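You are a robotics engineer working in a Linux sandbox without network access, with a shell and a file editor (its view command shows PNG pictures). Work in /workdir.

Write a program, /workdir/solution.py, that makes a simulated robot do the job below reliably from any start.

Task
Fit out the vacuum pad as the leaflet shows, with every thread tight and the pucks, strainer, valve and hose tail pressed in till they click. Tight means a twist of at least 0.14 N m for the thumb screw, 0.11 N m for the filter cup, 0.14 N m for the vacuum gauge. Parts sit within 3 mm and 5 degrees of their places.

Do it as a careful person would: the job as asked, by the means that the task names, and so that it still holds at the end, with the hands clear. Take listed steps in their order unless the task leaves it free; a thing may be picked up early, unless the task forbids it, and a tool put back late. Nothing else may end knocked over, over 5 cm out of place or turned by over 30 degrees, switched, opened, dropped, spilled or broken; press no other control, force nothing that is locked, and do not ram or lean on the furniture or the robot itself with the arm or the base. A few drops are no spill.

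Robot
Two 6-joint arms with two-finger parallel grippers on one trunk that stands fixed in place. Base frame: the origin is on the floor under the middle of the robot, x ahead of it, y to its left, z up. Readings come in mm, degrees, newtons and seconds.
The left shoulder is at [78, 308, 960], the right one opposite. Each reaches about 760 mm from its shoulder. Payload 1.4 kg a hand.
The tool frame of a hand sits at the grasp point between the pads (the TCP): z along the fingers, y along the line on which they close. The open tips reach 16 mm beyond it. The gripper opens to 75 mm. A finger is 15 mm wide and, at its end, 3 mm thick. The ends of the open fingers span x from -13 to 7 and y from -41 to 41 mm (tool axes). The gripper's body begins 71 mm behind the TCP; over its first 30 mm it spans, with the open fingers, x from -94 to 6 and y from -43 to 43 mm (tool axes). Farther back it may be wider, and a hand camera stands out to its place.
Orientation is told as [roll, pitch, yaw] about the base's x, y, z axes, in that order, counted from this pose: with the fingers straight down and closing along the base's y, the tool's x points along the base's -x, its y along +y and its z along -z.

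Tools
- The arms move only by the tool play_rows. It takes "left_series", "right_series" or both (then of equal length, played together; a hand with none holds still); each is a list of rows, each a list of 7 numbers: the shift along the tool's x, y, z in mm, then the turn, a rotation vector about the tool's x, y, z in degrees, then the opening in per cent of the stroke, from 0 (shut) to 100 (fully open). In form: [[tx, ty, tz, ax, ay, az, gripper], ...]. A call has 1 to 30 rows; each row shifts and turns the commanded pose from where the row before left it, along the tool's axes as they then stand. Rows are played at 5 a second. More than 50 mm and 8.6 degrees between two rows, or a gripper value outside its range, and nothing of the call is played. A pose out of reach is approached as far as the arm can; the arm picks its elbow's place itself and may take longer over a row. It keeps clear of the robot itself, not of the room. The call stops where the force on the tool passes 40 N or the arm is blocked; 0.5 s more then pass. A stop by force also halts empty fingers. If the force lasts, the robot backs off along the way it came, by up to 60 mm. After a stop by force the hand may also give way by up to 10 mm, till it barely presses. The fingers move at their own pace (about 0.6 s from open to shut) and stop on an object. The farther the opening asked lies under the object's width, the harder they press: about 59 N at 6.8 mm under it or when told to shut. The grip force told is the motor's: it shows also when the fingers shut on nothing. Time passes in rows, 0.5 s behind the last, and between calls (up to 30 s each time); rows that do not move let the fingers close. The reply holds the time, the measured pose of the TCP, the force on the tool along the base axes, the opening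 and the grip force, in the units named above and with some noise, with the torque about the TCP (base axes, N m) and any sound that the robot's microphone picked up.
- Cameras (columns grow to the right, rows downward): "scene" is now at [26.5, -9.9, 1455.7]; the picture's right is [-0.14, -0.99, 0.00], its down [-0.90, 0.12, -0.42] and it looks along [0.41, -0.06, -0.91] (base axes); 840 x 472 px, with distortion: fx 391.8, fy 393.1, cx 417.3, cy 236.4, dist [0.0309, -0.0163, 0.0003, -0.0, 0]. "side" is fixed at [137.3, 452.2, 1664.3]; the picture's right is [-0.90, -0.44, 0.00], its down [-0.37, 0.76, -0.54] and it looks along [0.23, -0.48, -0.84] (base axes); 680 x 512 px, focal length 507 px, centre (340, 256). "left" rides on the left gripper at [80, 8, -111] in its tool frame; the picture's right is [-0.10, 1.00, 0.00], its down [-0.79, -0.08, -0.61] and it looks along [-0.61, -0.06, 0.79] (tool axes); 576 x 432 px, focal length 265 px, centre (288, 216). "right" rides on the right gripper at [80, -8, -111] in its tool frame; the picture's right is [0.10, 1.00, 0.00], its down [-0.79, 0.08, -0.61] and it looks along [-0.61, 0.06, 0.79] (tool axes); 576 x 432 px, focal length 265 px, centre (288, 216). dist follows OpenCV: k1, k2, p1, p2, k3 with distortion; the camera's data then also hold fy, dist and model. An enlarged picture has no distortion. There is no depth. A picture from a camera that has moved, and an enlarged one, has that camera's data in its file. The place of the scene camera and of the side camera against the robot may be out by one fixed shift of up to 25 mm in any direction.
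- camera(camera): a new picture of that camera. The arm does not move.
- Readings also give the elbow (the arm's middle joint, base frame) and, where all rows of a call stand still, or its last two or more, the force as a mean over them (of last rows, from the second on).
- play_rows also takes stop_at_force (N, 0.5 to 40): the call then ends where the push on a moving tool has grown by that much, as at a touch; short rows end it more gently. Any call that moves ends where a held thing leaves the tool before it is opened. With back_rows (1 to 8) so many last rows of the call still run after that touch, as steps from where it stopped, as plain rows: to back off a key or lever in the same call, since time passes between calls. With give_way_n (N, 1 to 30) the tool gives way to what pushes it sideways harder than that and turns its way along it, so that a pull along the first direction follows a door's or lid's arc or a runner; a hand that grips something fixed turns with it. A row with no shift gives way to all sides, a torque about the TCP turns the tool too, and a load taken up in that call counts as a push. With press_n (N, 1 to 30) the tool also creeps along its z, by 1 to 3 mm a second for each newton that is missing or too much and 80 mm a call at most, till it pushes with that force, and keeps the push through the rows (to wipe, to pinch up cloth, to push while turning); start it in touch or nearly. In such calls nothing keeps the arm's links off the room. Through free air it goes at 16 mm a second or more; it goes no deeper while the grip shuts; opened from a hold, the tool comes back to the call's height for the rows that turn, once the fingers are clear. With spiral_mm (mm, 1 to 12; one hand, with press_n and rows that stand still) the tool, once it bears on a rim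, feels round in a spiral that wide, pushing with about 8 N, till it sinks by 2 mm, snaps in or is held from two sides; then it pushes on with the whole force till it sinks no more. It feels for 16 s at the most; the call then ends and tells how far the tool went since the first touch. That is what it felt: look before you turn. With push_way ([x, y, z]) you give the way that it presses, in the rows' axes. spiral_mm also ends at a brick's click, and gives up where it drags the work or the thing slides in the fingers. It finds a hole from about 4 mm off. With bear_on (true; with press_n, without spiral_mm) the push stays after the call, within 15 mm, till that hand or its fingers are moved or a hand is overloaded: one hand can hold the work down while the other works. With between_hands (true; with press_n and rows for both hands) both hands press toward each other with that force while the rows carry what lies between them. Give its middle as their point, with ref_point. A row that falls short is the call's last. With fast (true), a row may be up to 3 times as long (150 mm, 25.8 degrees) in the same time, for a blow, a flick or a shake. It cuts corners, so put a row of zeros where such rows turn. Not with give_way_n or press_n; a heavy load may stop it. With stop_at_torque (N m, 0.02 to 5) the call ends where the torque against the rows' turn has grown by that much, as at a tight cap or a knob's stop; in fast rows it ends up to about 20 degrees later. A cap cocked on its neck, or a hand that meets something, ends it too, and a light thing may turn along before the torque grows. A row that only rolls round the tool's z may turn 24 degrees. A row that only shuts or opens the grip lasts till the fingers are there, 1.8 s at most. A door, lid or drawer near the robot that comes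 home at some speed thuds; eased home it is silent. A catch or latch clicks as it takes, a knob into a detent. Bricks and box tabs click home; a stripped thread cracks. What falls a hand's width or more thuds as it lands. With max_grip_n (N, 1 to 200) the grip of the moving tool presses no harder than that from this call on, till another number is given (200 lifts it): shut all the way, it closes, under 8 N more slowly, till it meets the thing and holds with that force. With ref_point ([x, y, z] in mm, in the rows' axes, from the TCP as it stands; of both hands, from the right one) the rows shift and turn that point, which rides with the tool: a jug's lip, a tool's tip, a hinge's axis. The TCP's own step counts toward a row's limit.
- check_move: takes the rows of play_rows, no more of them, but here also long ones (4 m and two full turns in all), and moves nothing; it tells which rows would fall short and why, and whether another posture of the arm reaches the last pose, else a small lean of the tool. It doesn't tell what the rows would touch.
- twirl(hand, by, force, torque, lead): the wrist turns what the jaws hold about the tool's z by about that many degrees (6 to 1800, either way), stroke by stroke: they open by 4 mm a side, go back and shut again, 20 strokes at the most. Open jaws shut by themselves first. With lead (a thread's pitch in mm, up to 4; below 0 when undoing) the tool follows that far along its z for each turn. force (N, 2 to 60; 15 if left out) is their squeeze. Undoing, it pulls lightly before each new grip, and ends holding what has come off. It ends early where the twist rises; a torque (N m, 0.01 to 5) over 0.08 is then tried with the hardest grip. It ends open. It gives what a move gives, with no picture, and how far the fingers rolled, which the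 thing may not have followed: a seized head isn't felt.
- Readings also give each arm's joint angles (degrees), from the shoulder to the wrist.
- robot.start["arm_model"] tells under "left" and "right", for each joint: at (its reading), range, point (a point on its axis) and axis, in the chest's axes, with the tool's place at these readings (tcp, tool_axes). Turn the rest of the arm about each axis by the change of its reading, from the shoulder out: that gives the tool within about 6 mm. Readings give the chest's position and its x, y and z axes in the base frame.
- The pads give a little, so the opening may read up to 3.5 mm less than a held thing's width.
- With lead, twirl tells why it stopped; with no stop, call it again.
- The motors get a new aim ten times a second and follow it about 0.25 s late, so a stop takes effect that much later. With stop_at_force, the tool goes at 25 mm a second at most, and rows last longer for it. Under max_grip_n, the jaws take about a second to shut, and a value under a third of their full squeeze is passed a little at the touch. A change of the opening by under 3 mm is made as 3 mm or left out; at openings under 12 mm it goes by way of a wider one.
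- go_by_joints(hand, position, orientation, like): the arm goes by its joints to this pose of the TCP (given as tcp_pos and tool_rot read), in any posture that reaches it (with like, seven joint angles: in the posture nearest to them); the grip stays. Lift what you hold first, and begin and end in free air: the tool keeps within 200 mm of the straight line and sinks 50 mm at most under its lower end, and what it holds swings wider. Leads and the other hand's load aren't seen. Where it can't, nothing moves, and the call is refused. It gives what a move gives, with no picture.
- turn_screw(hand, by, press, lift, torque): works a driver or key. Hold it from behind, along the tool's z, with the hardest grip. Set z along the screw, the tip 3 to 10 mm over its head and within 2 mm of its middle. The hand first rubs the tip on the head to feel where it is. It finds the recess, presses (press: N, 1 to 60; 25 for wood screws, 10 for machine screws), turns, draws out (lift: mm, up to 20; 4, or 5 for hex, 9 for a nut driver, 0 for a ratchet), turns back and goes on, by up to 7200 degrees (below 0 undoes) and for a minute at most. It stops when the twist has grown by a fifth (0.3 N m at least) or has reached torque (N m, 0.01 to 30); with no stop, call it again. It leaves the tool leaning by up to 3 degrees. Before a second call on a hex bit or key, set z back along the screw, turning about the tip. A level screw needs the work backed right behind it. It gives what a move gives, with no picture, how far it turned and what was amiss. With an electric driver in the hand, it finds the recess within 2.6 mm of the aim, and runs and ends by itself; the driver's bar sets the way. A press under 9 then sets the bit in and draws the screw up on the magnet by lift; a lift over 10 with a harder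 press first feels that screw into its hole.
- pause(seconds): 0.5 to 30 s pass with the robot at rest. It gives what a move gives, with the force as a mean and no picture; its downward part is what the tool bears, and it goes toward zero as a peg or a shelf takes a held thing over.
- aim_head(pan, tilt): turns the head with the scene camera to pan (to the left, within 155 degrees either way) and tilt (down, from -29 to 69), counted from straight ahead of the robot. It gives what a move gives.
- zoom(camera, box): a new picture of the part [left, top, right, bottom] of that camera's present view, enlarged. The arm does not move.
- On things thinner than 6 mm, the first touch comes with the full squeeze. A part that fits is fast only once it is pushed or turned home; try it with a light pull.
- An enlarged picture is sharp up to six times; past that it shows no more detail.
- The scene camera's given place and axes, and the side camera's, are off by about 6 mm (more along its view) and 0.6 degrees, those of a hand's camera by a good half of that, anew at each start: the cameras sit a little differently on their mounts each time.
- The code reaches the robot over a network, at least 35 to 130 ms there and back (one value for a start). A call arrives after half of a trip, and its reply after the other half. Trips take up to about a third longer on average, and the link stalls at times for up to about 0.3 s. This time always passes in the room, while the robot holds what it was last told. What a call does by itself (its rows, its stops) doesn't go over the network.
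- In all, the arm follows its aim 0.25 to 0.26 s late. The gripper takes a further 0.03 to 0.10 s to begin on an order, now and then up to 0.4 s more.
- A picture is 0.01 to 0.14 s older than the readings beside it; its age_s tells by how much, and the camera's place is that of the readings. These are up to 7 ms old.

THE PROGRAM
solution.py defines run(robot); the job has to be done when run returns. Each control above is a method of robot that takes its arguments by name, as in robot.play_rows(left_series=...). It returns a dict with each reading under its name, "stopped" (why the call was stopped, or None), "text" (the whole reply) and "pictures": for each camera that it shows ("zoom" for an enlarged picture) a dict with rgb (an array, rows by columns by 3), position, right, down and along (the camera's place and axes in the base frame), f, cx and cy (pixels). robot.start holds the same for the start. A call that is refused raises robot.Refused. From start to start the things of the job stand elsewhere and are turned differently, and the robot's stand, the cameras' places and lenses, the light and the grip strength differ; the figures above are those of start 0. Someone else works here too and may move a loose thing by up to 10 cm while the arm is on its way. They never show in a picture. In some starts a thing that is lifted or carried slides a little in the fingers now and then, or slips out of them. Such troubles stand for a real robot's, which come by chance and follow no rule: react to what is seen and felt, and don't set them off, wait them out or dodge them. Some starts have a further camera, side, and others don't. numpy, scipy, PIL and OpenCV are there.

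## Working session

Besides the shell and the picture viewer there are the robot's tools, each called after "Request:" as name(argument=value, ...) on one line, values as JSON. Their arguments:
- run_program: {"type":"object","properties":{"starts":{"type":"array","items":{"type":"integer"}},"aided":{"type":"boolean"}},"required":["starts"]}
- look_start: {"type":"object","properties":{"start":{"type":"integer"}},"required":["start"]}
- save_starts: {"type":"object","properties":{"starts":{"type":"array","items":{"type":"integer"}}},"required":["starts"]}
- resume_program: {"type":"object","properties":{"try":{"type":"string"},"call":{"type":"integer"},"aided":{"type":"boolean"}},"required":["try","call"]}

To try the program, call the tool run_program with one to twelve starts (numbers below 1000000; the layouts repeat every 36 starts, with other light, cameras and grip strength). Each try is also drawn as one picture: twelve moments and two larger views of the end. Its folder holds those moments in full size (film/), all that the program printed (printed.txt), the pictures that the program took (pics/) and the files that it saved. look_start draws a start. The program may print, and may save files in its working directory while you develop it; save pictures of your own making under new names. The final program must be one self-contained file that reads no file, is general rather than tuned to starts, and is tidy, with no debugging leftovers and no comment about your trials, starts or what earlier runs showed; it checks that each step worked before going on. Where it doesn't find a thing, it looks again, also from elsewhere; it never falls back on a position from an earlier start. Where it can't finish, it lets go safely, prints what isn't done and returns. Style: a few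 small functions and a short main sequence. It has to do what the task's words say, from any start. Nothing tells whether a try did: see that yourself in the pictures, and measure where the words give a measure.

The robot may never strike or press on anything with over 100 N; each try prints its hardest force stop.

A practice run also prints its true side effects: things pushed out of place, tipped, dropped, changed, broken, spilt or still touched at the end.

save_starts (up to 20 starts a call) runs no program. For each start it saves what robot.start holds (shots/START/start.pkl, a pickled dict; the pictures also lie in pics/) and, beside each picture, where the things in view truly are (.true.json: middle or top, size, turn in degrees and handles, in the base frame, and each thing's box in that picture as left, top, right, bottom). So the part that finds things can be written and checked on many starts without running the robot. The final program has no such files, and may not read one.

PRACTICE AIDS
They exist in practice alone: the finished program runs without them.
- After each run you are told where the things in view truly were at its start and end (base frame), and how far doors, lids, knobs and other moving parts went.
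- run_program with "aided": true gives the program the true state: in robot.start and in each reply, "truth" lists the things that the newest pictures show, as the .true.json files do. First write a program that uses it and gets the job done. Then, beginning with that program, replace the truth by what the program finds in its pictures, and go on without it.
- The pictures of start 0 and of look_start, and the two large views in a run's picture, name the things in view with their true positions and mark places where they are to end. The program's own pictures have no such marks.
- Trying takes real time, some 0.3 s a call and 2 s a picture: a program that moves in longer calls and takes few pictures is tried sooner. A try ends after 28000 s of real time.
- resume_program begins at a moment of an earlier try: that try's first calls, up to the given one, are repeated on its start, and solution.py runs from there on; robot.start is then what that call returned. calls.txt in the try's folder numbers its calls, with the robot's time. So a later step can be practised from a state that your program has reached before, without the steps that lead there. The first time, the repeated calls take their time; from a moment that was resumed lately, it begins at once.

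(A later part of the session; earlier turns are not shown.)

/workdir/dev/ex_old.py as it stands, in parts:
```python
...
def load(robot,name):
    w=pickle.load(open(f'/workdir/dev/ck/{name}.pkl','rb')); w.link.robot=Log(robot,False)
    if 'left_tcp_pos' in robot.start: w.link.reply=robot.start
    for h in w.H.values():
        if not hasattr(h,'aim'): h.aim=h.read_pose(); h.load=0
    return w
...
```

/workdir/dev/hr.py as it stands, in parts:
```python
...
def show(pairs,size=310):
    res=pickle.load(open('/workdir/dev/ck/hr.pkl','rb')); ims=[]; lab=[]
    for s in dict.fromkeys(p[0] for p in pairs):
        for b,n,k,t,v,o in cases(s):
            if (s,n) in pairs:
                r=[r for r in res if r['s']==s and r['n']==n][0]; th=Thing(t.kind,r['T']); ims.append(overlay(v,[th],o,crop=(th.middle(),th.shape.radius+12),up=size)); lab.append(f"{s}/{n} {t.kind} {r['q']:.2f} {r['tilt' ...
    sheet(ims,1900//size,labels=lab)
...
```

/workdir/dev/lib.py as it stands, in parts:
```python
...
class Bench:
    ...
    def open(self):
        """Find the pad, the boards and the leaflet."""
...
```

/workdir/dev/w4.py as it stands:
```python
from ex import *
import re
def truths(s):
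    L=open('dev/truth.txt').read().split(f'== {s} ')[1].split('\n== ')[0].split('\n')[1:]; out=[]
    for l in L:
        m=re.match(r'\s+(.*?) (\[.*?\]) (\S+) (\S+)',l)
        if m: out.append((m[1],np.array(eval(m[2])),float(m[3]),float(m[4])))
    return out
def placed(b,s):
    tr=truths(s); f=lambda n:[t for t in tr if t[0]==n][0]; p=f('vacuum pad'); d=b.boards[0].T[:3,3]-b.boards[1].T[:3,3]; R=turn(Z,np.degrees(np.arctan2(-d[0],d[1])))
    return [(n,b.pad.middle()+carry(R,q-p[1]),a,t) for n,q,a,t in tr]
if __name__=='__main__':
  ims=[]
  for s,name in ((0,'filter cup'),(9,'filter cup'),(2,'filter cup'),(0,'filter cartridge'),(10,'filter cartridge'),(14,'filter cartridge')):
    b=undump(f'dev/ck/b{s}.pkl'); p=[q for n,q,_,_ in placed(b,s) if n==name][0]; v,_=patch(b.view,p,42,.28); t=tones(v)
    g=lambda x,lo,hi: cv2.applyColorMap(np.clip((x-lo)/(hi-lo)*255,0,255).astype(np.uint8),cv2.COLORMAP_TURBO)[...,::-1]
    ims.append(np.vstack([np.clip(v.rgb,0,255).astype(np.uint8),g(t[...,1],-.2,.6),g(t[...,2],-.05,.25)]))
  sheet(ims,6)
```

```bash
cd /workdir && cat src/h_skills.py; cat dev/ex.py
```

```text
# ---------------------------------------------------------------- taking and laying down

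SQUEEZE = {"cup": 24, "cartridge": 30}  # newtons; all else takes the full grip
LEEWAY = 3  # by how much a grip may have turned out deeper than planned


def one_grip(hand):
    """The grip that a hand has on its part."""
    return Grips(inv(hand.hold)[None], np.array([hand.width]), np.zeros(1))


def take(bench, thing, route):
    """Pick up a loose part in a way that suits its route; returns the hand."""
    grasp = route.grasp(thing, bench.relief(thing), bench.random)
    bench.inspect(grasp.hand if grasp else bench.nearest_hand(thing.middle()), thing)
    for _ in range(4):
        grasp = route.grasp(thing, bench.relief(thing), bench.random)
        if not grasp:
            raise Trouble(f"no way to take the {thing.kind}")
        hand, before = grasp.hand, thing.T
        note("take", thing.kind, hand.name, grasp.cost, "tilt", angle_between(grasp.tool[:3, 2], -Z), grasp.width, grasp.opening)  # DEBUG
        bench.use(hand)
        hand.travel(hover(grasp.tool), bench.relief(), min(grasp.opening, 75))
        view = hand.look(thing.middle(), thing.shape.radius + 15)
        seen = locate(view, thing.kind, thing.T[None], 10, bench.around(hand, thing), (3, 3, 0.8, 1.5, 1.5, 3), 1)
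        shot("hover", view, [seen], others=hand.fingers())  # DEBUG
        bench.confirm(thing, seen)
        tool = thing.T @ inv(before) @ grasp.tool
        if norm(gap(grasp.tool, tool)[:3]) < 5:
            break
    hand.line(hover(tool, 14))
    hand.settle(tool)
    missed = gap(tool, hand.pose())
    width = hand.grip(0, SQUEEZE.get(thing.kind, 200)) if norm(missed[:3]) < 4 else 0
    note(" grip", width, missed)  # DEBUG
    if not -4 < width - grasp.width < 2:
        hand.grip(min(grasp.opening, 75))
        hand.line(hover(tool))
        raise Trouble(f"the fingers missed the {thing.kind}")
    hand.held, hand.width, hand.source = thing, grasp.width, hand.pose()
    hand.hold = inv(tool @ step(missed * [1, 0, 1, 0, 1, 0])) @ thing.T
    hand.line(hover(hand.pose()), 12)
    bench.sight_held(hand, hand.look(thing.middle(), thing.shape.radius + 10))
    return hand


def let_go(hand):
    """Open the fingers a little and draw back."""
    here, thing = hand.pose(), hand.held
    hand.follow([here], rest=0)
    hand.held = None
    hand.grip(hand.width + 8)
    hand.line(hover(here, 12), 8, rest=0)
    hand.line(hover(here))
    return thing


def set_down(bench, hand, route):
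    """Lay the held part on the spot from which its route goes on best."""
    costs, stop = route.by_stop(hand, one_grip(hand))
    tool, rest = stop(0) if np.isfinite(costs[0]) else (pose(2 * Z) @ hand.source, hand.source @ hand.hold)
    note("set down", costs[0], tool[:3, 3], "tilt", angle_between(tool[:3, 2], -Z), angle_between((tool @ hand.hold)[:3, 2], Z))  # DEBUG
    hand.travel(hover(tool), route.relief)
    hand.line(hover(tool, 8))
    hand.settle(tool)
    let_go(hand).T = rest


def fetch(bench, seat):
    """Get a part into a hand such that the hand can bring it to the seat; returns the hand."""
    kind = seat.kind
    for _ in range(5):
        things = [thing for thing in bench.loose if thing.kind == kind]
        if not things:
            raise Trouble(f"no {kind} is to be seen")
        if len(things) > 1:
            route = bench.route(kind, seat.goal(bench))
            grasps = [route.grasp(thing, bench.relief(thing), bench.random) for thing in things]
            things = [things[np.argmin([grasp.cost if grasp else np.inf for grasp in grasps])]]
        route = bench.route(kind, seat.goal(bench), things[0])
        hand = take(bench, things[0], route)
        straight = bench.route(kind, seat.goal(bench, LEEWAY)).straight(hand, one_grip(hand))[0][0]
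        if straight < RESTAGE + 10 or straight < route.by_stop(hand, one_grip(hand))[0][0] + 3:
            return hand
        set_down(bench, hand, route)
    raise Trouble(f"no fitting grip on the {kind}")


# ---------------------------------------------------------------- fitting parts

class Seat:
    """Where a part belongs on its host, the height at which it meets its opening, and how it is put and made fast."""

    def __init__(self, kind, host, place, entry, put, fasten, yaw=0):
        self.kind, self.host, self.T = kind, host, pose(place) @ turn(Z, yaw)
        self.entry, self.put, self.fasten = entry, put, fasten
        self.ready = {"screw": 7.5, "cup": 10}.get(kind, entry - 2 if entry else 2.2)  # the most that it stands up once put
        self.thing, self.done = None, False

    def pose(self, bench):
        return bench.host(self.host).T @ self.T

    def goal(self, bench, leeway=0):
        """The pose as far down as the fingers have to bring the part."""
        return self.pose(bench) @ pose(Z * (leeway + (4 if self.put is peck_in else 2)))


def arrive(bench, hand, seat, start):
    """Carry the held part to a start pose (in the seat's frame) and take aim there.

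    Returns a function that gives the tool pose for any such pose, and one that tells the part's present one."""
    goal = seat.goal(bench, LEEWAY)
    costs, tool = bench.route(seat.kind, goal).straight(hand, one_grip(hand))
    spin = inv(goal) @ tool(0) @ hand.hold

    def tool_at(T):
        return seat.pose(bench) @ T @ spin @ inv(hand.hold)

    note("arrive", seat.kind, costs[0], "tilt", angle_between(tool(0)[:3, 2], -Z))  # DEBUG
    hand.travel(pose(22 * Z) @ tool_at(start), bench.relief())
    hand.line(tool_at(start))
    bench.sight_work(hand, seat.host, seat.pose(bench)[:3, 3], max(80, hand.held.shape.radius + 20))
    return tool_at, lambda: gap(seat.pose(bench), hand.pose() @ hand.hold @ inv(spin))


def peck_in(bench, hand, seat):
    """Dip the part onto its opening, each time a little elsewhere, until it sinks in."""
    tool_at, offset = arrive(bench, hand, seat, pose((seat.entry + 12) * Z))

    def dip(aim, *heights):
        hand.follow(tool_at(pose(np.outer(seat.entry + np.array(heights), Z)) @ aim))
        return offset()[:3] - seat.entry * Z

    centre = np.zeros(3)
    for n in range(30):
        if n % 6 == 0:
            centre -= dip(pose(centre), 13, 13, 10, 7, 4) * [0.6, 0.6, 0]
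            note("  dry", offset())  # DEBUG
            bench.sight_work(hand, seat.host, seat.pose(bench)[:3, 3], max(80, hand.held.shape.radius + 20))
        twist = np.sin(2.1 * n) * min(1, n / 6) * (seat.kind == "fence")
        aim = pose(centre + carry(turn(Z, 137.5 * n), 0.5 * np.sqrt(n) * X)) @ turn(Z, twist)
        landed = dip(aim, 10, 10, 7, 4, 1, -2, -5)
        note("  peck", aim[:2, 3] - centre[:2], landed, hand.reading("ft_force")[2])  # DEBUG
        if landed[2] < -2.5 and dip(aim, -7, -9)[2] < -4.5:
            note("  sank", offset(), hand.reading("ft_force")[2])  # DEBUG
            hand.line(pose(-min(offset()[2] - 5, 25) * Z * (seat.kind == "cup")) @ hand.pose(), 3)
            stir(hand, (0, 2, 4, 5, 2, 0) if seat.fasten is screw_home else (0,))
            note("  down", offset(), hand.reading("ft_force")[2])  # DEBUG
            return
    raise Trouble(f"the {seat.kind} does not find its hole")


def stir(hand, radii):
    """Circle with the held part under a light push, so that it drops as deep as it will."""
    centre = hand.pose()
    for radius in radii:
        centre[2, 3] = hand.pose()[2, 3] - 1
        hand.follow(pose(radius * SPINS[::3 if radius else 12, :3, 0]) @ centre, -2.5 * Z, rest=0)
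        note("   stir", hand.pose()[:3, 3] - centre[:3, 3], hand.reading("ft_force")[2])  # DEBUG


def slide_in(bench, hand, seat):
    """Set the manifold on the pad's board and slide its nipple into the plate."""
    tool_at, offset = arrive(bench, hand, seat, pose([0, -18, 14]))
    inward = seat.pose(bench)[:3, 1]
    for n in range(10):
        aside = 0.7 * (n // 2) * (-1) ** (n // 2)
        hand.settle(tool_at(pose([aside, -15, 1])))
        hand.line(tool_at(pose([aside, -15, 0])), push=-1.5 * Z)
        hand.line(tool_at(pose([aside, 0, 0])), 2, push=1.5 * inward - 1.5 * Z, rest=2)
        note("  slide", offset())  # DEBUG
        if offset()[1] > -8:
            hand.line(tool_at(pose(Y)), 2, push=4.5 * inward - 1.5 * Z, rest=3)
            note("  slide", offset())  # DEBUG
            return
    raise Trouble("the manifold's nipple does not find its hole")


def lay_in(bench, hand, seat):
    """Dip a corner of the strip into the groove, slide it against the end at the seat's +x and a side, and lay it flat."""
    along, across, _, place = seat.pose(bench)[:3].T
    side = np.sign(across @ (arm_base(hand.side) - place))
    corner = SHAPES[seat.kind].corners.max(0) * [1, side, -1]

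    def tipped(x, y, z, roll, pitch):
        return pose([x, side * y, z]) @ about(corner, turn(Y, pitch) @ turn(X, -side * roll))

    def ease_to(stance, push):
        hand.line(tool_at(tipped(*stance)), 1.5, 2, push=push @ np.array([along, side * across, -Z]), rest=2)
        note("  lay", stance, offset(), hand.reading("ft_force"))  # DEBUG
        return offset()

    tool_at, offset = arrive(bench, hand, seat, tipped(-4, -3, 20, 16, 3))
    for _ in range(5):
        hand.settle(tool_at(tipped(-4, -3, 10, 16, 3)))
        bench.sight_work(hand, seat.host, place, 100)
        ease_to((-4, -3, 1.5, 16, 3), (0, 0, 1))
        if ease_to((0.5, -3, 1.5, 16, 3), (1, 0, 1.5))[0] < 3.5:
            ease_to((0.5, -3, 1.5, 16, 0), (1, 0, 2))
            ease_to((0.5, 0.5, 0.5, 16, 0), (0.5, 1.5, 2))
            ease_to((0.5, 0.5, 0, 0, 0), (0, 1.5, 2.5))
            if ease_to((0, 0, 0, 0, 0), (0, 0, 5))[2] < 2.5:
                return
        hand.line(pose(15 * Z) @ hand.pose(), 5)
    raise Trouble(f"the {seat.kind} does not go into the groove")


def measure(bench, hand, seat):
    """Look at the part on a seat; returns how far it is off (mm, degrees), with its spin left out if it is round."""
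    thing, kind = seat.thing, seat.kind
    for again in False, True:
        if again or angle_between(carry(hand.pose(), hand.mount[:3, 3]) - thing.middle(), Z) > 50:
            bench.visit(hand, thing)
        view = bench.sight_work(hand, seat.host, thing.middle(), max(70, thing.shape.radius + 20))
        others, place = bench.around(hand, thing), seat.pose(bench)
        spread = (0.4, 0.4, 4, 1.5, 1.5, 1) if kind in ROUND else (2, 2, 2, 3, 2, 2)
        seen = locate(view, kind, place @ pose(np.outer(np.arange(0, 13, 2), Z)), 0.5 if kind in ROUND else 4, others, spread)
        off = gap(place, seen.T)
        if kind in ROUND:
            off[3:] = rotvec(swing(Z, (inv(place) @ seen.T)[:3, 2]))
        note("measure", kind, seen.quality, off)  # DEBUG
        shot("measure", view, [seen], others=others, crop=(thing.middle(), thing.shape.radius + 20))  # DEBUG
        thing.T = seen.T
        if seen.quality > PARTS[kind].sure - 0.2 and norm(off[:2]) < 3.5 and off[2] < seat.ready:
            return off
    bench.fitted.remove(thing)
    bench.loose.append(thing)
    seat.thing = None
    raise Trouble(f"the {kind} is not on its seat")


def fingertip(bench, points, relief, slant=30):
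    """The best hand and tool poses to have the shut fingertips at these points, in one attitude; or None."""
    leans = turn(np.array(list(itertools.product(range(-slant, slant + 1, 10), repeat=2))) @ [X, Y])
    attitude = (leans[:, None] @ SPINS).reshape(-1, 4, 4) @ pose(axes=DOWN)
    tips = carry(attitude, np.array([[6, 3, 16], [6, -3, 16], [-6, 3, 16], [-6, -3, 16]]))
    weights = np.exp(-tips[..., 2:] + tips[..., 2:].min(1, keepdims=True))
    lowest = (tips * weights).sum(1) / weights.sum(1) * [1, 1, 0] + tips[..., 2:].min(1) * Z
    tools = pose(np.array(points)[:, None] - lowest) @ attitude
    costs = np.array([sum(tool_costs(hand, pose(2 * Z) @ row, [0], relief) for row in tools) for hand in bench.hands])
    costs += 6 * np.array([[hand.parked] for hand in bench.hands]) + bench.random.uniform(0, 0.5, costs.shape)
    which, best = np.unravel_index(costs.argmin(), costs.shape)
    if not np.isfinite(costs.min()):
        raise Trouble("no way to get the fingertips there")
    return bench.hands[which], tools[:, best]


def poke(bench, seat, spot, force):
    """Press on a spot of the seated part (in its frame) with the fingertips, up to the force or to a click."""
    hand, (tool,) = fingertip(bench, [carry(seat.thing.T, spot)], bench.relief(seat.thing))
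    tool, clicks = inv(bench.pad.T) @ tool, bench.link.clicks
    bench.use(hand)
    hand.travel(pose(30 * Z) @ bench.pad.T @ tool, bench.relief(), 0)
    bench.sight_work(hand, seat.host, seat.thing.middle())
    tool = bench.pad.T @ tool
    hand.settle(pose(4 * Z) @ tool)
    hand.line(pose(-3 * Z) @ tool, 1.5)
    for push in np.linspace(0, force, int(force / 4) + 1)[1:]:
        tool[2, 3] = hand.pose()[2, 3]
        hand.follow([tool], -push * Z, rest=2)
        note("  poke", push, hand.reading("ft_force"), hand.pose()[:3, 3] - tool[:3, 3], tool[2, 3] - bench.table)  # DEBUG
        if bench.link.clicks > clicks:
            break
    hand.follow([tool], rest=0)
    hand.line(pose(30 * Z) @ tool)
    hand.grip(50)
    return hand


def is_home(off):
    return norm(off[:3]) < 2.6 and norm(off[3:]) < 4


def click_home(bench, hand, seat):
    for _ in range(3):
        if bench.link.clicks > seat.clicks:
            break
        hand = poke(bench, seat, seat.thing.shape.corners[:, 2].max() * Z, 33)
    return measure(bench, hand, seat)[2] < 4 and bench.link.clicks > seat.clicks


def press_home(bench, hand, seat):
    reach, _, top = seat.thing.shape.corners.max(0)
    for x in (0,) if seat.kind in ROUND else (-0.6 * reach, 0.6 * reach):
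        hand = poke(bench, seat, np.array([x, 0, top]), 20)
    return is_home(measure(bench, hand, seat))


def rest_home(bench, hand, seat):
    return is_home(measure(bench, hand, seat))


SLIP_GRIP = {"screw": 45, "gauge": 24, "cup": 24}  # newtons, at which the fingers slip before the thread suffers


def turning_range(bench, seat):
    """The hand that can turn a seated part the farthest in one stroke, and its tool poses for that stroke."""
    (height, width), best = ROUND[seat.kind][0], (0, None, None)
    relief, top = bench.relief(seat.thing), seat.thing.shape.corners[:, 2].max()
    tools = seat.pose(bench) @ turn(Z, np.arange(0, -720, -10)) @ pose((top - 9 + 16) * Z, DOWN)
    for hand in bench.hands:
        q, margin = hand.reach(tools)
        fine = (margin > 3) & (hand.reach(hover(tools, 30))[1] > 1) & (relief.room(tools, hand_skin(width, width + 8)) > 1)
        for first in range(36):
            count = np.argmin(np.append(fine[first:first + 21], False))
            score = count + margin[first:first + count + 1].min().clip(0, 20) / 10 - 3 * hand.parked
            if count > 3 and score > best[0]:
                best = score, hand, tools[first:first + count]
    if best[1] is None:
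        raise Trouble(f"no room to turn the {seat.kind}")
    return best[1:]


def screw_home(bench, hand, seat):
    """Turn the part in stroke by stroke until the twist rises, then draw it tight."""
    hand, tools = turning_range(bench, seat)
    width, before = ROUND[seat.kind][0][1], bench.pad.T
    bench.use(hand)
    hand.travel(hover(tools[0], 30), bench.relief(), width + 9)
    rise = measure(bench, hand, seat)[2]
    tools = pose(rise / 2 * Z) @ bench.pad.T @ inv(before) @ tools
    hand.settle(tools[0])
    note("strokes", hand.name, len(tools))  # DEBUG

    def stroke(poses, force, torque):
        reached = norm(gap(hand.pose(), tools)[:, 3:], axis=1).argmin()
        hand.play([hand.aim], [width + 9])
        hand.follow(np.vstack([tools[reached::-2], tools[:1]]), fast=True)
        hand.grip(0, force)
        reply = hand.follow(poses, -2.5 * Z, rest=0, fast=True, stop_at_torque=torque)
        note("  stroke", reply["time"], hand.reading("grip_width"), gap(tools[0], hand.pose()), hand.reading("ft_torque")[2], reply["stopped"] or "")  # DEBUG
        return reply["stopped"]

    fine = about(seat.pose(bench)[:3, 3], turn(Z, -np.arange(1, min(10 * len(tools) - 10, 90), 4))) @ tools[0]
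    stops = 0
    for _ in range(4000 // (10 * len(tools))):
        stopped = stroke(fine, SLIP_GRIP[seat.kind], 0.22) if stops else stroke(tools[::2], 15, 0.12)
        stops = stops + 1 if stopped else 0
        if stops == 3:
            break
    PROBE[0](bench, hand, seat, tools)  # DEBUG
    hand.width = width
    let_go(hand)
    return is_home(measure(bench, hand, seat)) and stops == 3


def draw_near(bench):
    """Pull the pad by its rim toward the robot, as far as the table's edge allows, so that the arms reach all of it."""
    corners = carry(bench.pad.T, bench.pad.shape.corners)
    pull = min(bench.pad.T[0, 3] - 360, corners[:, 0].min() - (bench.centre[0] - TABLE_EDGE - 45))
    if pull < 20:
        return
    rims = bench.pad.T @ pose([[-85.5, -25, 0], [85.5, -25, 0], [7, -70.7, 0], [7, 70.7, 0]]) @ turn(Z, [90, 90, 0, 0])
    tools = rims[rims[:, 0, 3].argmin()] @ HALF_TURNS[:2, None] @ turn(Y, np.arange(-20, 21, 10)) @ pose(12.5 * Z, DOWN)
    tools, relief = tools.reshape(-1, 4, 4), bench.relief()
    costs = np.array([tool_costs(hand, pose(8 * Z) @ tools, [17], relief) for hand in bench.hands])
    which, best = np.unravel_index(costs.argmin(), costs.shape)
    hand, grip = bench.hands[which], inv(bench.pad.T) @ tools[best]
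    bench.use(hand)
    hand.travel(hover(tools[best], 25), relief, 17)
    bench.sight_work(hand, "pad", tools[best][:3, 3], 100)
    hand.settle(hover(bench.pad.T @ grip, 7))
    hand.line(bench.pad.T @ grip, 2, push=-2 * Z)
    width, here = hand.grip(0, 40), hand.pose()
    if width > 4:
        hand.line(pose(-pull * X) @ here, 6, push=-10 * X)
    note("drag", pull, width, hand.pose()[:3, 3] - here[:3, 3])  # DEBUG
    bench.move_work(pose((hand.pose()[:3, 3] - here[:3, 3]) * [1, 1, 0]))
    hand.width = 9
    let_go(hand)


import sys,time,os,traceback,copy; sys.path.insert(0,'/workdir/dev')
import lib
from lib import *
from dbg import *
np.set_printoptions(precision=1,suppress=True,linewidth=200)
def start_no(): return int(os.getcwd().split('start')[-1].split('_')[0])
NS=[0]
def slim(v):
    v=copy.copy(v); v.rgb=v.rgb.astype(np.float16); return v
def _shot(label,view,things,others=(),crop=None,thing=None,head=None):
    NS[0]+=1; os.makedirs('sh',exist_ok=True); name='sh/%03d_%s'%(NS[0],label.replace(' ','_')); note('   #%d'%NS[0],label)
    cv2.imwrite(name+'.jpg',overlay(view,things,others,crop=crop,up=1 if crop is None else 400)[...,::-1])
    if label!='survey': pickle.dump(dict(view=slim(view),things=[(t.kind,t.T) for t in things],others=[(t.kind,t.T,[k for k in FINGERS if FINGERS[k] is t.shape]) for t in others],thing=thing and (thing.kind,thing.T)),open(name+'.pkl','wb'))
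def load_shot(f):
    d=pickle.load(open(f,'rb')); v=d['view']; v.rgb=v.rgb.astype(np.float32)
    return v,[Thing(*t) for t in d['things']],[Thing(k,T,FINGERS[w[0]] if w else None) for k,T,w in d['others']],d['thing'] and Thing(*d['thing'])
def safe(f):
    def run(robot):
        LOG[0]=open('log.txt','w'); SHOT[0]=_shot; t0=time.process_time()
        try: f(Log(robot,False))
        except Exception as e:
            m=('ERR',repr(e),[(x.lineno,x.name) for x in traceback.extract_tb(e.__traceback__)[1:]]); print(*m); note(*m)
        print('cpu',round(time.process_time()-t0))
    return run
def dump(b,path):
    R=b.link.robot; b.link.robot=None; vs=b.view,b.overview; b.view,b.overview=map(slim,vs)
    pickle.dump(b,open(path,'wb')); b.link.robot=R; b.view,b.overview=vs
    if R: note('checkpoint',path,'call',R.n)
def undump(path,robot=None):
    b=pickle.load(open(path,'rb'))
    for v in b.view,b.overview: v.rgb=v.rgb.astype(np.float32)
    for t in b.things(): t.shape=SHAPES[t.kind]
    b.__dict__.setdefault('doubted',[]); b.link.robot=robot
    if robot and 'left_tcp_pos' in robot.start: b.link.reply=robot.start
    return b
def begin(robot):
    b=Bench(robot); b.open(); b.find_parts(b.view); shot('survey',b.view,b.things(b.leaflet))
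    for h,bd in zip(b.hands,b.boards): b.calibrate(h,bd)
    return b
def jobs(b,which=None,tries=3,stop=False):
    if not hasattr(b,'seats'): b.seats=leaflet_steps()
    for k,seat in enumerate(b.seats):
        if seat.done or which is not None and k not in which: continue
        t=b.link.reply['time']; note('=====',k,seat.kind,t); ok=persist(b,fit_part,seat,tries=tries); print(k,seat.kind[:5],'ok' if ok else 'FAIL',round(b.link.reply['time']-t),end='; ')
        if not ok and (stop or k==0): return
```

```bash
cd /workdir && cat dev/hr.py; cat dev/dbg.py | head -60; cat dev/y2.py; ls dev/ck | head -50; cat build.py sh.py dev/ed.py
```

```text
# perception harness over the tours
import sys; sys.path.insert(0,'/workdir/dev')
from w4 import *
import multiprocessing as mp, io
NAMES={'manifold':'manifold block','fence':'wooden fence','puck':'support puck','long strip':'long seal strip','short strip':'short seal strip','screw':'thumb screw','strainer':'bronze strainer','cartridge':'filter cartridge','cup':'filter cup'}
STARTS=[1,2,3,4,6,9,10,16,22,23]
def cases(s):
    b=undump(f'/workdir/dev/ck/t{s}.pkl')
    for n,(k,v,F) in enumerate(pickle.load(open(f'/workdir/dev/ck/tour{s}.pkl','rb'))):
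        v.rgb=v.rgb.astype(np.float32); t=b.loose[k]
        o=[Thing('finger',T,FINGERS[w]) for T,w in zip(F,(1,-1))]+[x for x in b.things(t,b.leaflet) if norm(x.middle()-t.middle())<x.shape.radius+t.shape.radius+15]
        yield b,n,k,t,v,o
def one(s):
    res=[]; LOG[0]=io.StringIO()
    for b,n,k,t,v,o in cases(s):
        if KINDS and t.kind not in KINDS: continue
        t0=time.process_time(); r=recognise(v,t,o,b.relief(t)); tr=[x for x in placed(b,s) if x[0]==NAMES.get(t.kind)]
        tr=min(tr,key=lambda x:norm(x[1]-t.middle())) if tr else None
        res.append(dict(s=s,n=n,k=k,kind=t.kind,T=r.T,q=r.quality,mid=r.middle(),tilt=angle_between(r.T[:3,2],Z),tr=tr,head=t.middle(),htilt=angle_between(t.T[:3,2],Z),slant=angle_between(v.eye-r.middle(),Z),log=LOG[0].getvalue().split('\n')[-2],t=time.process_time()-t0))
    return res
def judge(res,show=True):
    bad=[]
    for r in res:
        k=r['kind']; fold=lambda a: min(a%90,90-a%90) if 'strip' in k else min(a,180-a) if k=='cartridge' else a
        mate=[x for x in res if x['s']==r['s'] and x['k']==r['k'] and x is not r]
        if r['tr']: d=r['mid']-r['tr'][1]; dt=fold(r['tilt'])-fold(r['tr'][3])
        elif mate: d=r['mid']-mate[0]['mid']; dt=r['tilt']-mate[0]['tilt']
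        else: d=np.zeros(3); dt=0
        r['ok']=norm(d[:2])<6.5 and abs(d[2])<3 and abs(dt)<6
        if not r['ok'] or r['q']<PARTS[k].sure-0.15:
            bad.append(r)
            if show: print(r['s'],r['n'],k,'q%.2f sl%d tilt%d(%s,h%d)'%(r['q'],r['slant'],r['tilt'],r['tr'] and int(r['tr'][3]),r['htilt']),d,r['log'][10:26])
    print('bad',len(bad),'of',len(res),'time %.1f'%np.mean([r['t'] for r in res]))
    for k in PARTS:
        q=[r['q'] for r in res if r['kind']==k and r['ok']]
        if q: print(k[:7],len(q),np.percentile(q,[0,20,50]).round(2).tolist(),end='; ')
    print()
    return bad
def show(pairs,size=310):
    res=pickle.load(open('/workdir/dev/ck/hr.pkl','rb')); ims=[]; lab=[]
    for s in dict.fromkeys(p[0] for p in pairs):
        for b,n,k,t,v,o in cases(s):
            if (s,n) in pairs:
                r=[r for r in res if r['s']==s and r['n']==n][0]; th=Thing(t.kind,r['T']); ims.append(overlay(v,[th],o,crop=(th.middle(),th.shape.radius+12),up=size)); lab.append(f"{s}/{n} {t.kind} {r['q']:.2f} {r['tilt']:.0f}")
    sheet(ims,1900//size,labels=lab)
KINDS=[a.replace('_',' ') for a in sys.argv[1:]]
if __name__=='__main__':
    with mp.Pool(2) as p: res=sum(p.map(one,STARTS,1),[])
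    bad=judge(res)
    if KINDS: res+=[r for r in pickle.load(open('/workdir/dev/ck/hr.pkl','rb')) if r['kind'] not in KINDS]
    pickle.dump(res,open('/workdir/dev/ck/hr.pkl','wb'))
import numpy as np, cv2, pickle
def overlay(view, things, others=(), crop=None, up=1, img=None, col=(255,0,255)):
    im=np.clip(view.rgb if img is None else img,0,255).astype(np.uint8)
    if crop is None: lo=np.zeros(2,int); hi=view.size
    else:
        c=view.project(crop[0]); r=crop[1]*view.scale(crop[0]); lo=np.clip(c-r,0,view.size-2).astype(int); hi=np.clip(c+r,lo+2,view.size).astype(int)
    im=np.ascontiguousarray(im[lo[1]:hi[1],lo[0]:hi[0]])
    if up>20: up=up/max(im.shape[:2])
    im=cv2.resize(im,None,fx=up,fy=up,interpolation=cv2.INTER_CUBIC)
    for t in things:
        px=view.edges(t,[o for o in others if o is not t])[2]
        for u in (px-lo+.5)*up-.5:
            if 0<=u[0]<im.shape[1]-1 and 0<=u[1]<im.shape[0]-1: im[int(u[1]+.5),int(u[0]+.5)]=col
    return im
def sheet(ims,cols,out='/workdir/pics/m.png',labels=None):
    H=max(i.shape[0] for i in ims);W=max(i.shape[1] for i in ims);rows=(len(ims)+cols-1)//cols
    m=np.zeros((rows*H,min(cols,len(ims))*W,3),np.uint8)
    for k,i in enumerate(ims):
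        y,x=k//cols*H,k%cols*W; m[y:y+i.shape[0],x:x+i.shape[1]]=i
        if labels: cv2.putText(m,labels[k],(x+2,y+12),0,.42,(255,255,0),1,cv2.LINE_AA)
    cv2.imwrite(out,m[...,::-1])
class Log:
    def __init__(s,robot,keep=True): s.r=robot;s.log=[];s.start=robot.start;s.Refused=robot.Refused;s.keep=keep;s.n=0
    def __getattr__(s,n):
        def f(**k):
            s.n+=1
            try: r=getattr(s.r,n)(**k)
            except s.r.Refused as e:
                print('refused',n,e); raise
            if s.keep: s.log.append((n,k,r))
            return r
        return f
    def save(s): pickle.dump((s.start,s.log),open('log.pkl','wb'))
from ex import *
import glob
rng=np.random.default_rng(0); bad=0
for f in sorted(glob.glob('/workdir/runs/034_start8/sh/*aim.pkl'))[::2]+['/workdir/runs/034_start8/sh/078_aim.pkl']:
    v,th,o,_=load_shot(f); host=th[0]; out=[]; t0=time.time()
    for k in range(4):
        h=Thing(host.kind,pose([*rng.uniform(-5,5,2),rng.uniform(-1,1)])@about(host.middle(),turn(Z,rng.uniform(-1,1)))@host.T)
        s=refine(v,h,o,9,(0,0,.8),0,(3,3,1.5,.3,.3,.7)); out.append((round(float(s.quality),2),gap(host.T,s.T)[[0,1,2,5]]))
    print(f[-11:-8],host.kind[:3],*['%.2f %s'%x for x in out],round(time.time()-t0))
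b0.pkl
b1.pkl
b10.pkl
b11.pkl
b12.pkl
b13.pkl
b14.pkl
b15.pkl
b2.pkl
b3.pkl
b4.pkl
b5.pkl
b6.pkl
b7.pkl
b8.pkl
b9.pkl
c4.pkl
d0.pkl
d1.pkl
d10.pkl
d11.pkl
d12.pkl
d13.pkl
d14.pkl
d15.pkl
d2.pkl
d3.pkl
d4.pkl
d5.pkl
d6.pkl
d7.pkl
d8.pkl
d9.pkl
e8.pkl
hr.pkl
s8.pkl
s8m.pkl
s8p.pkl
s8s.pkl
s8t.pkl
t1.pkl
t10.pkl
t16.pkl
t2.pkl
t22.pkl
t23.pkl
t3.pkl
t4.pkl
t6.pkl
t9.pkl
import glob,sys
src=''.join(open(f).read() for f in sorted(glob.glob('/workdir/src/*.py')))
open('/workdir/dev/lib.py','w').write(src)
import sys,glob,cv2,numpy as np
sys.path.insert(0,'/workdir/dev')
from ex import *
# sh.py size run: n n nc run: n ...  (nc: crop on the last thing)
size=int(sys.argv[1]); ims=[]; lab=[]
for a in sys.argv[2:]:
    if a.endswith(':'): run=sorted(glob.glob(f'/workdir/runs/*{a[:-1]}'))[-1]; continue
    f=glob.glob(run+'/sh/%03d_*.jpg'%int(a.rstrip('c')))[0]
    if a.endswith('c'):
        v,th,o,_=load_shot(f[:-3]+'pkl'); im=overlay(v,th,o,crop=(th[-1].middle(),th[-1].shape.radius+8),up=size)
    else:
        im=cv2.imread(f)[...,::-1]; k=size/max(im.shape[:2]); im=cv2.resize(im,None,fx=k,fy=k,interpolation=cv2.INTER_AREA)
    ims.append(im); lab.append(run.split('start')[-1]+'/'+os.path.basename(f)[:-4])
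sheet(ims,max(1,1900//size),labels=lab)
import sys
def sub(f,a,b,n=1):
    p='/workdir/src/'+[x for x in __import__('os').listdir('/workdir/src') if x.startswith(f)][0]; s=open(p).read()
    assert s.count(a)==n,(f,s.count(a),a[:70]); open(p,'w').write(s.replace(a,b))
def between(f,a,z,b):
    p='/workdir/src/'+[x for x in __import__('os').listdir('/workdir/src') if x.startswith(f)][0]; s=open(p).read()
    assert s.count(a)==1,(f,s.count(a),a[:70]); i=s.index(a); j=s.index(z,i+len(a)) if z else len(s); open(p,'w').write(s[:i]+b+s[j:])
```

View /workdir/start0/pics/000_scene.png

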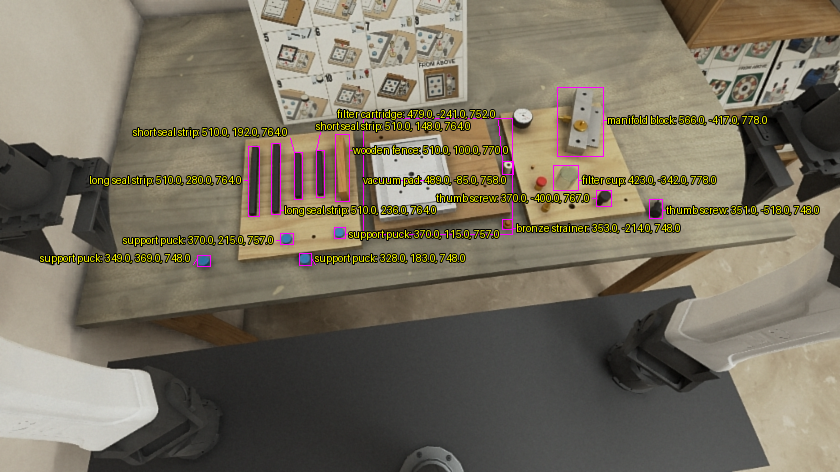

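```bash
cd /workdir/dev && cat > q1.py <<'E'
import hr,pickle
from hr import *
res=pickle.load(open('ck/hr.pkl','rb'))
p=[(r['s'],r['n']) for r in res if r['kind']=='fence'][:12]
hr.show(p,470)
for r in res:
    if r['kind']=='fence': print(r['s'],r['n'],'%.2f'%r['q'],r['mid'],r['tr'][1],r['tr'][3],r['log'][:60])
E
OMP_NUM_THREADS=1 python3 q1.py
```

```text
1 0 0.78 [540.1 317.2 767. ] [540.  318.2 772. ] 0.0  rest/free 0.67 0.78 3.55 [-0.  -0.4 -4.6]
1 1 0.58 [540.6 319.7 771.4] [540.  318.2 772. ] 0.0  rest/free 0.58 0.57 3.08 [ 0.4  1.9 -6.3]
2 0 0.71 [310.4 319.1 753.6] [308.4 321.  763.5] 0.0  rest/free 0.43 0.71 1.57 [ 7.1 -2.1 -9.6]
2 1 0.73 [311.7 318.1 754.3] [308.4 321.  763.5] 0.0  rest/free 0.35 0.73 1.93 [-0.1 -3.  -8.4]
3 0 0.59 [543.  154.1 754.5] [542.9 153.4 779.8] 0.0  rest/free 0.28 0.59 5.68 [  1.5   2.  -24.9]
3 1 0.81 [543.1 153.8 777.8] [542.9 153.4 779.8] 0.0  rest/free 0.57 0.81 3.15 [ 0.1  0.2 -1.5]
4 0 0.68 [490.2 108.  761.2] [490.6  94.7 770.7] 0.0  rest/free 0.44 0.68 8.16 [ -0.7 -13.  -15. ]
4 1 0.61 [488.7  90.1 754.7] [490.6  94.7 770.7] 0.0  rest/free 0.44 0.61 18.18 [ -0.4   5.1 -16.9]
6 0 0.61 [558.6  84.1 756.5] [561.6  87.  783. ] 0.0  rest/free 0.33 0.61 14.07 [  3.1 -14.9 -30.4]
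6 1 0.57 [561.5  87.3 766.6] [561.6  87.  783. ] 0.0  rest/free 0.38 0.57 0.39 [ -0.2   1.6 -15.9]
9 0 0.50 [405.5 134.8 775.1] [404.2 136.5 778.2] 0.0  rest/free 0.35 0.5 4.11 [ 0.8  0.9 -2.5]
9 1 0.56 [405.6 137.  777.1] [404.2 136.5 778.2] 0.0  rest/free 0.42 0.56 4.26 [ 0.2  1.4 -0.8]
10 0 0.70 [551.4  98.3 756.8] [544.4 111.9 779. ] 0.0  rest/free 0.29 0.7 2.71 [  1.6  -0.2 -33.7]
10 1 0.41 [541.6 112.6 790. ] [544.4 111.9 779. ] 0.0  rest/free 0.23 0.41 12.55 [ 2.6 -7.  -0.1]
16 0 0.53 [548.  201.2 775.1] [548.3 202.1 775.6] 0.0  rest/free 0.53 0.6 5.42 [ 1.4 -0.8 -4.5]
16 1 0.72 [541.4 203.4 779.2] [548.3 202.1 775.6] 0.0  rest/free 0.72 0.54 2.36 [ 10.3  -8.  -11.4]
22 0 0.80 [469.4 154.2 774.8] [465.  155.6 775.4] 0.0  rest/free 0.8 0.77 2.1 [ 0.6 -1.1 -3.2]
22 1 0.80 [469.3 156.  772.6] [465.  155.6 775.4] 0.0  rest/free 0.68 0.8 4.08 [ 0.5 -0.7 -2.2]
23 0 0.68 [439.2 159.  752.4] [442.8 154.7 775.9] 0.0  rest/free 0.31 0.68 1.37 [ -2.5   8.5 -28.2]
23 1 0.62 [443.9 156.  775.5] [442.8 154.7 775.9] 0.0  rest/free 0.62 0.68 3.45 [ 0.3  0.4 -1. ]
```

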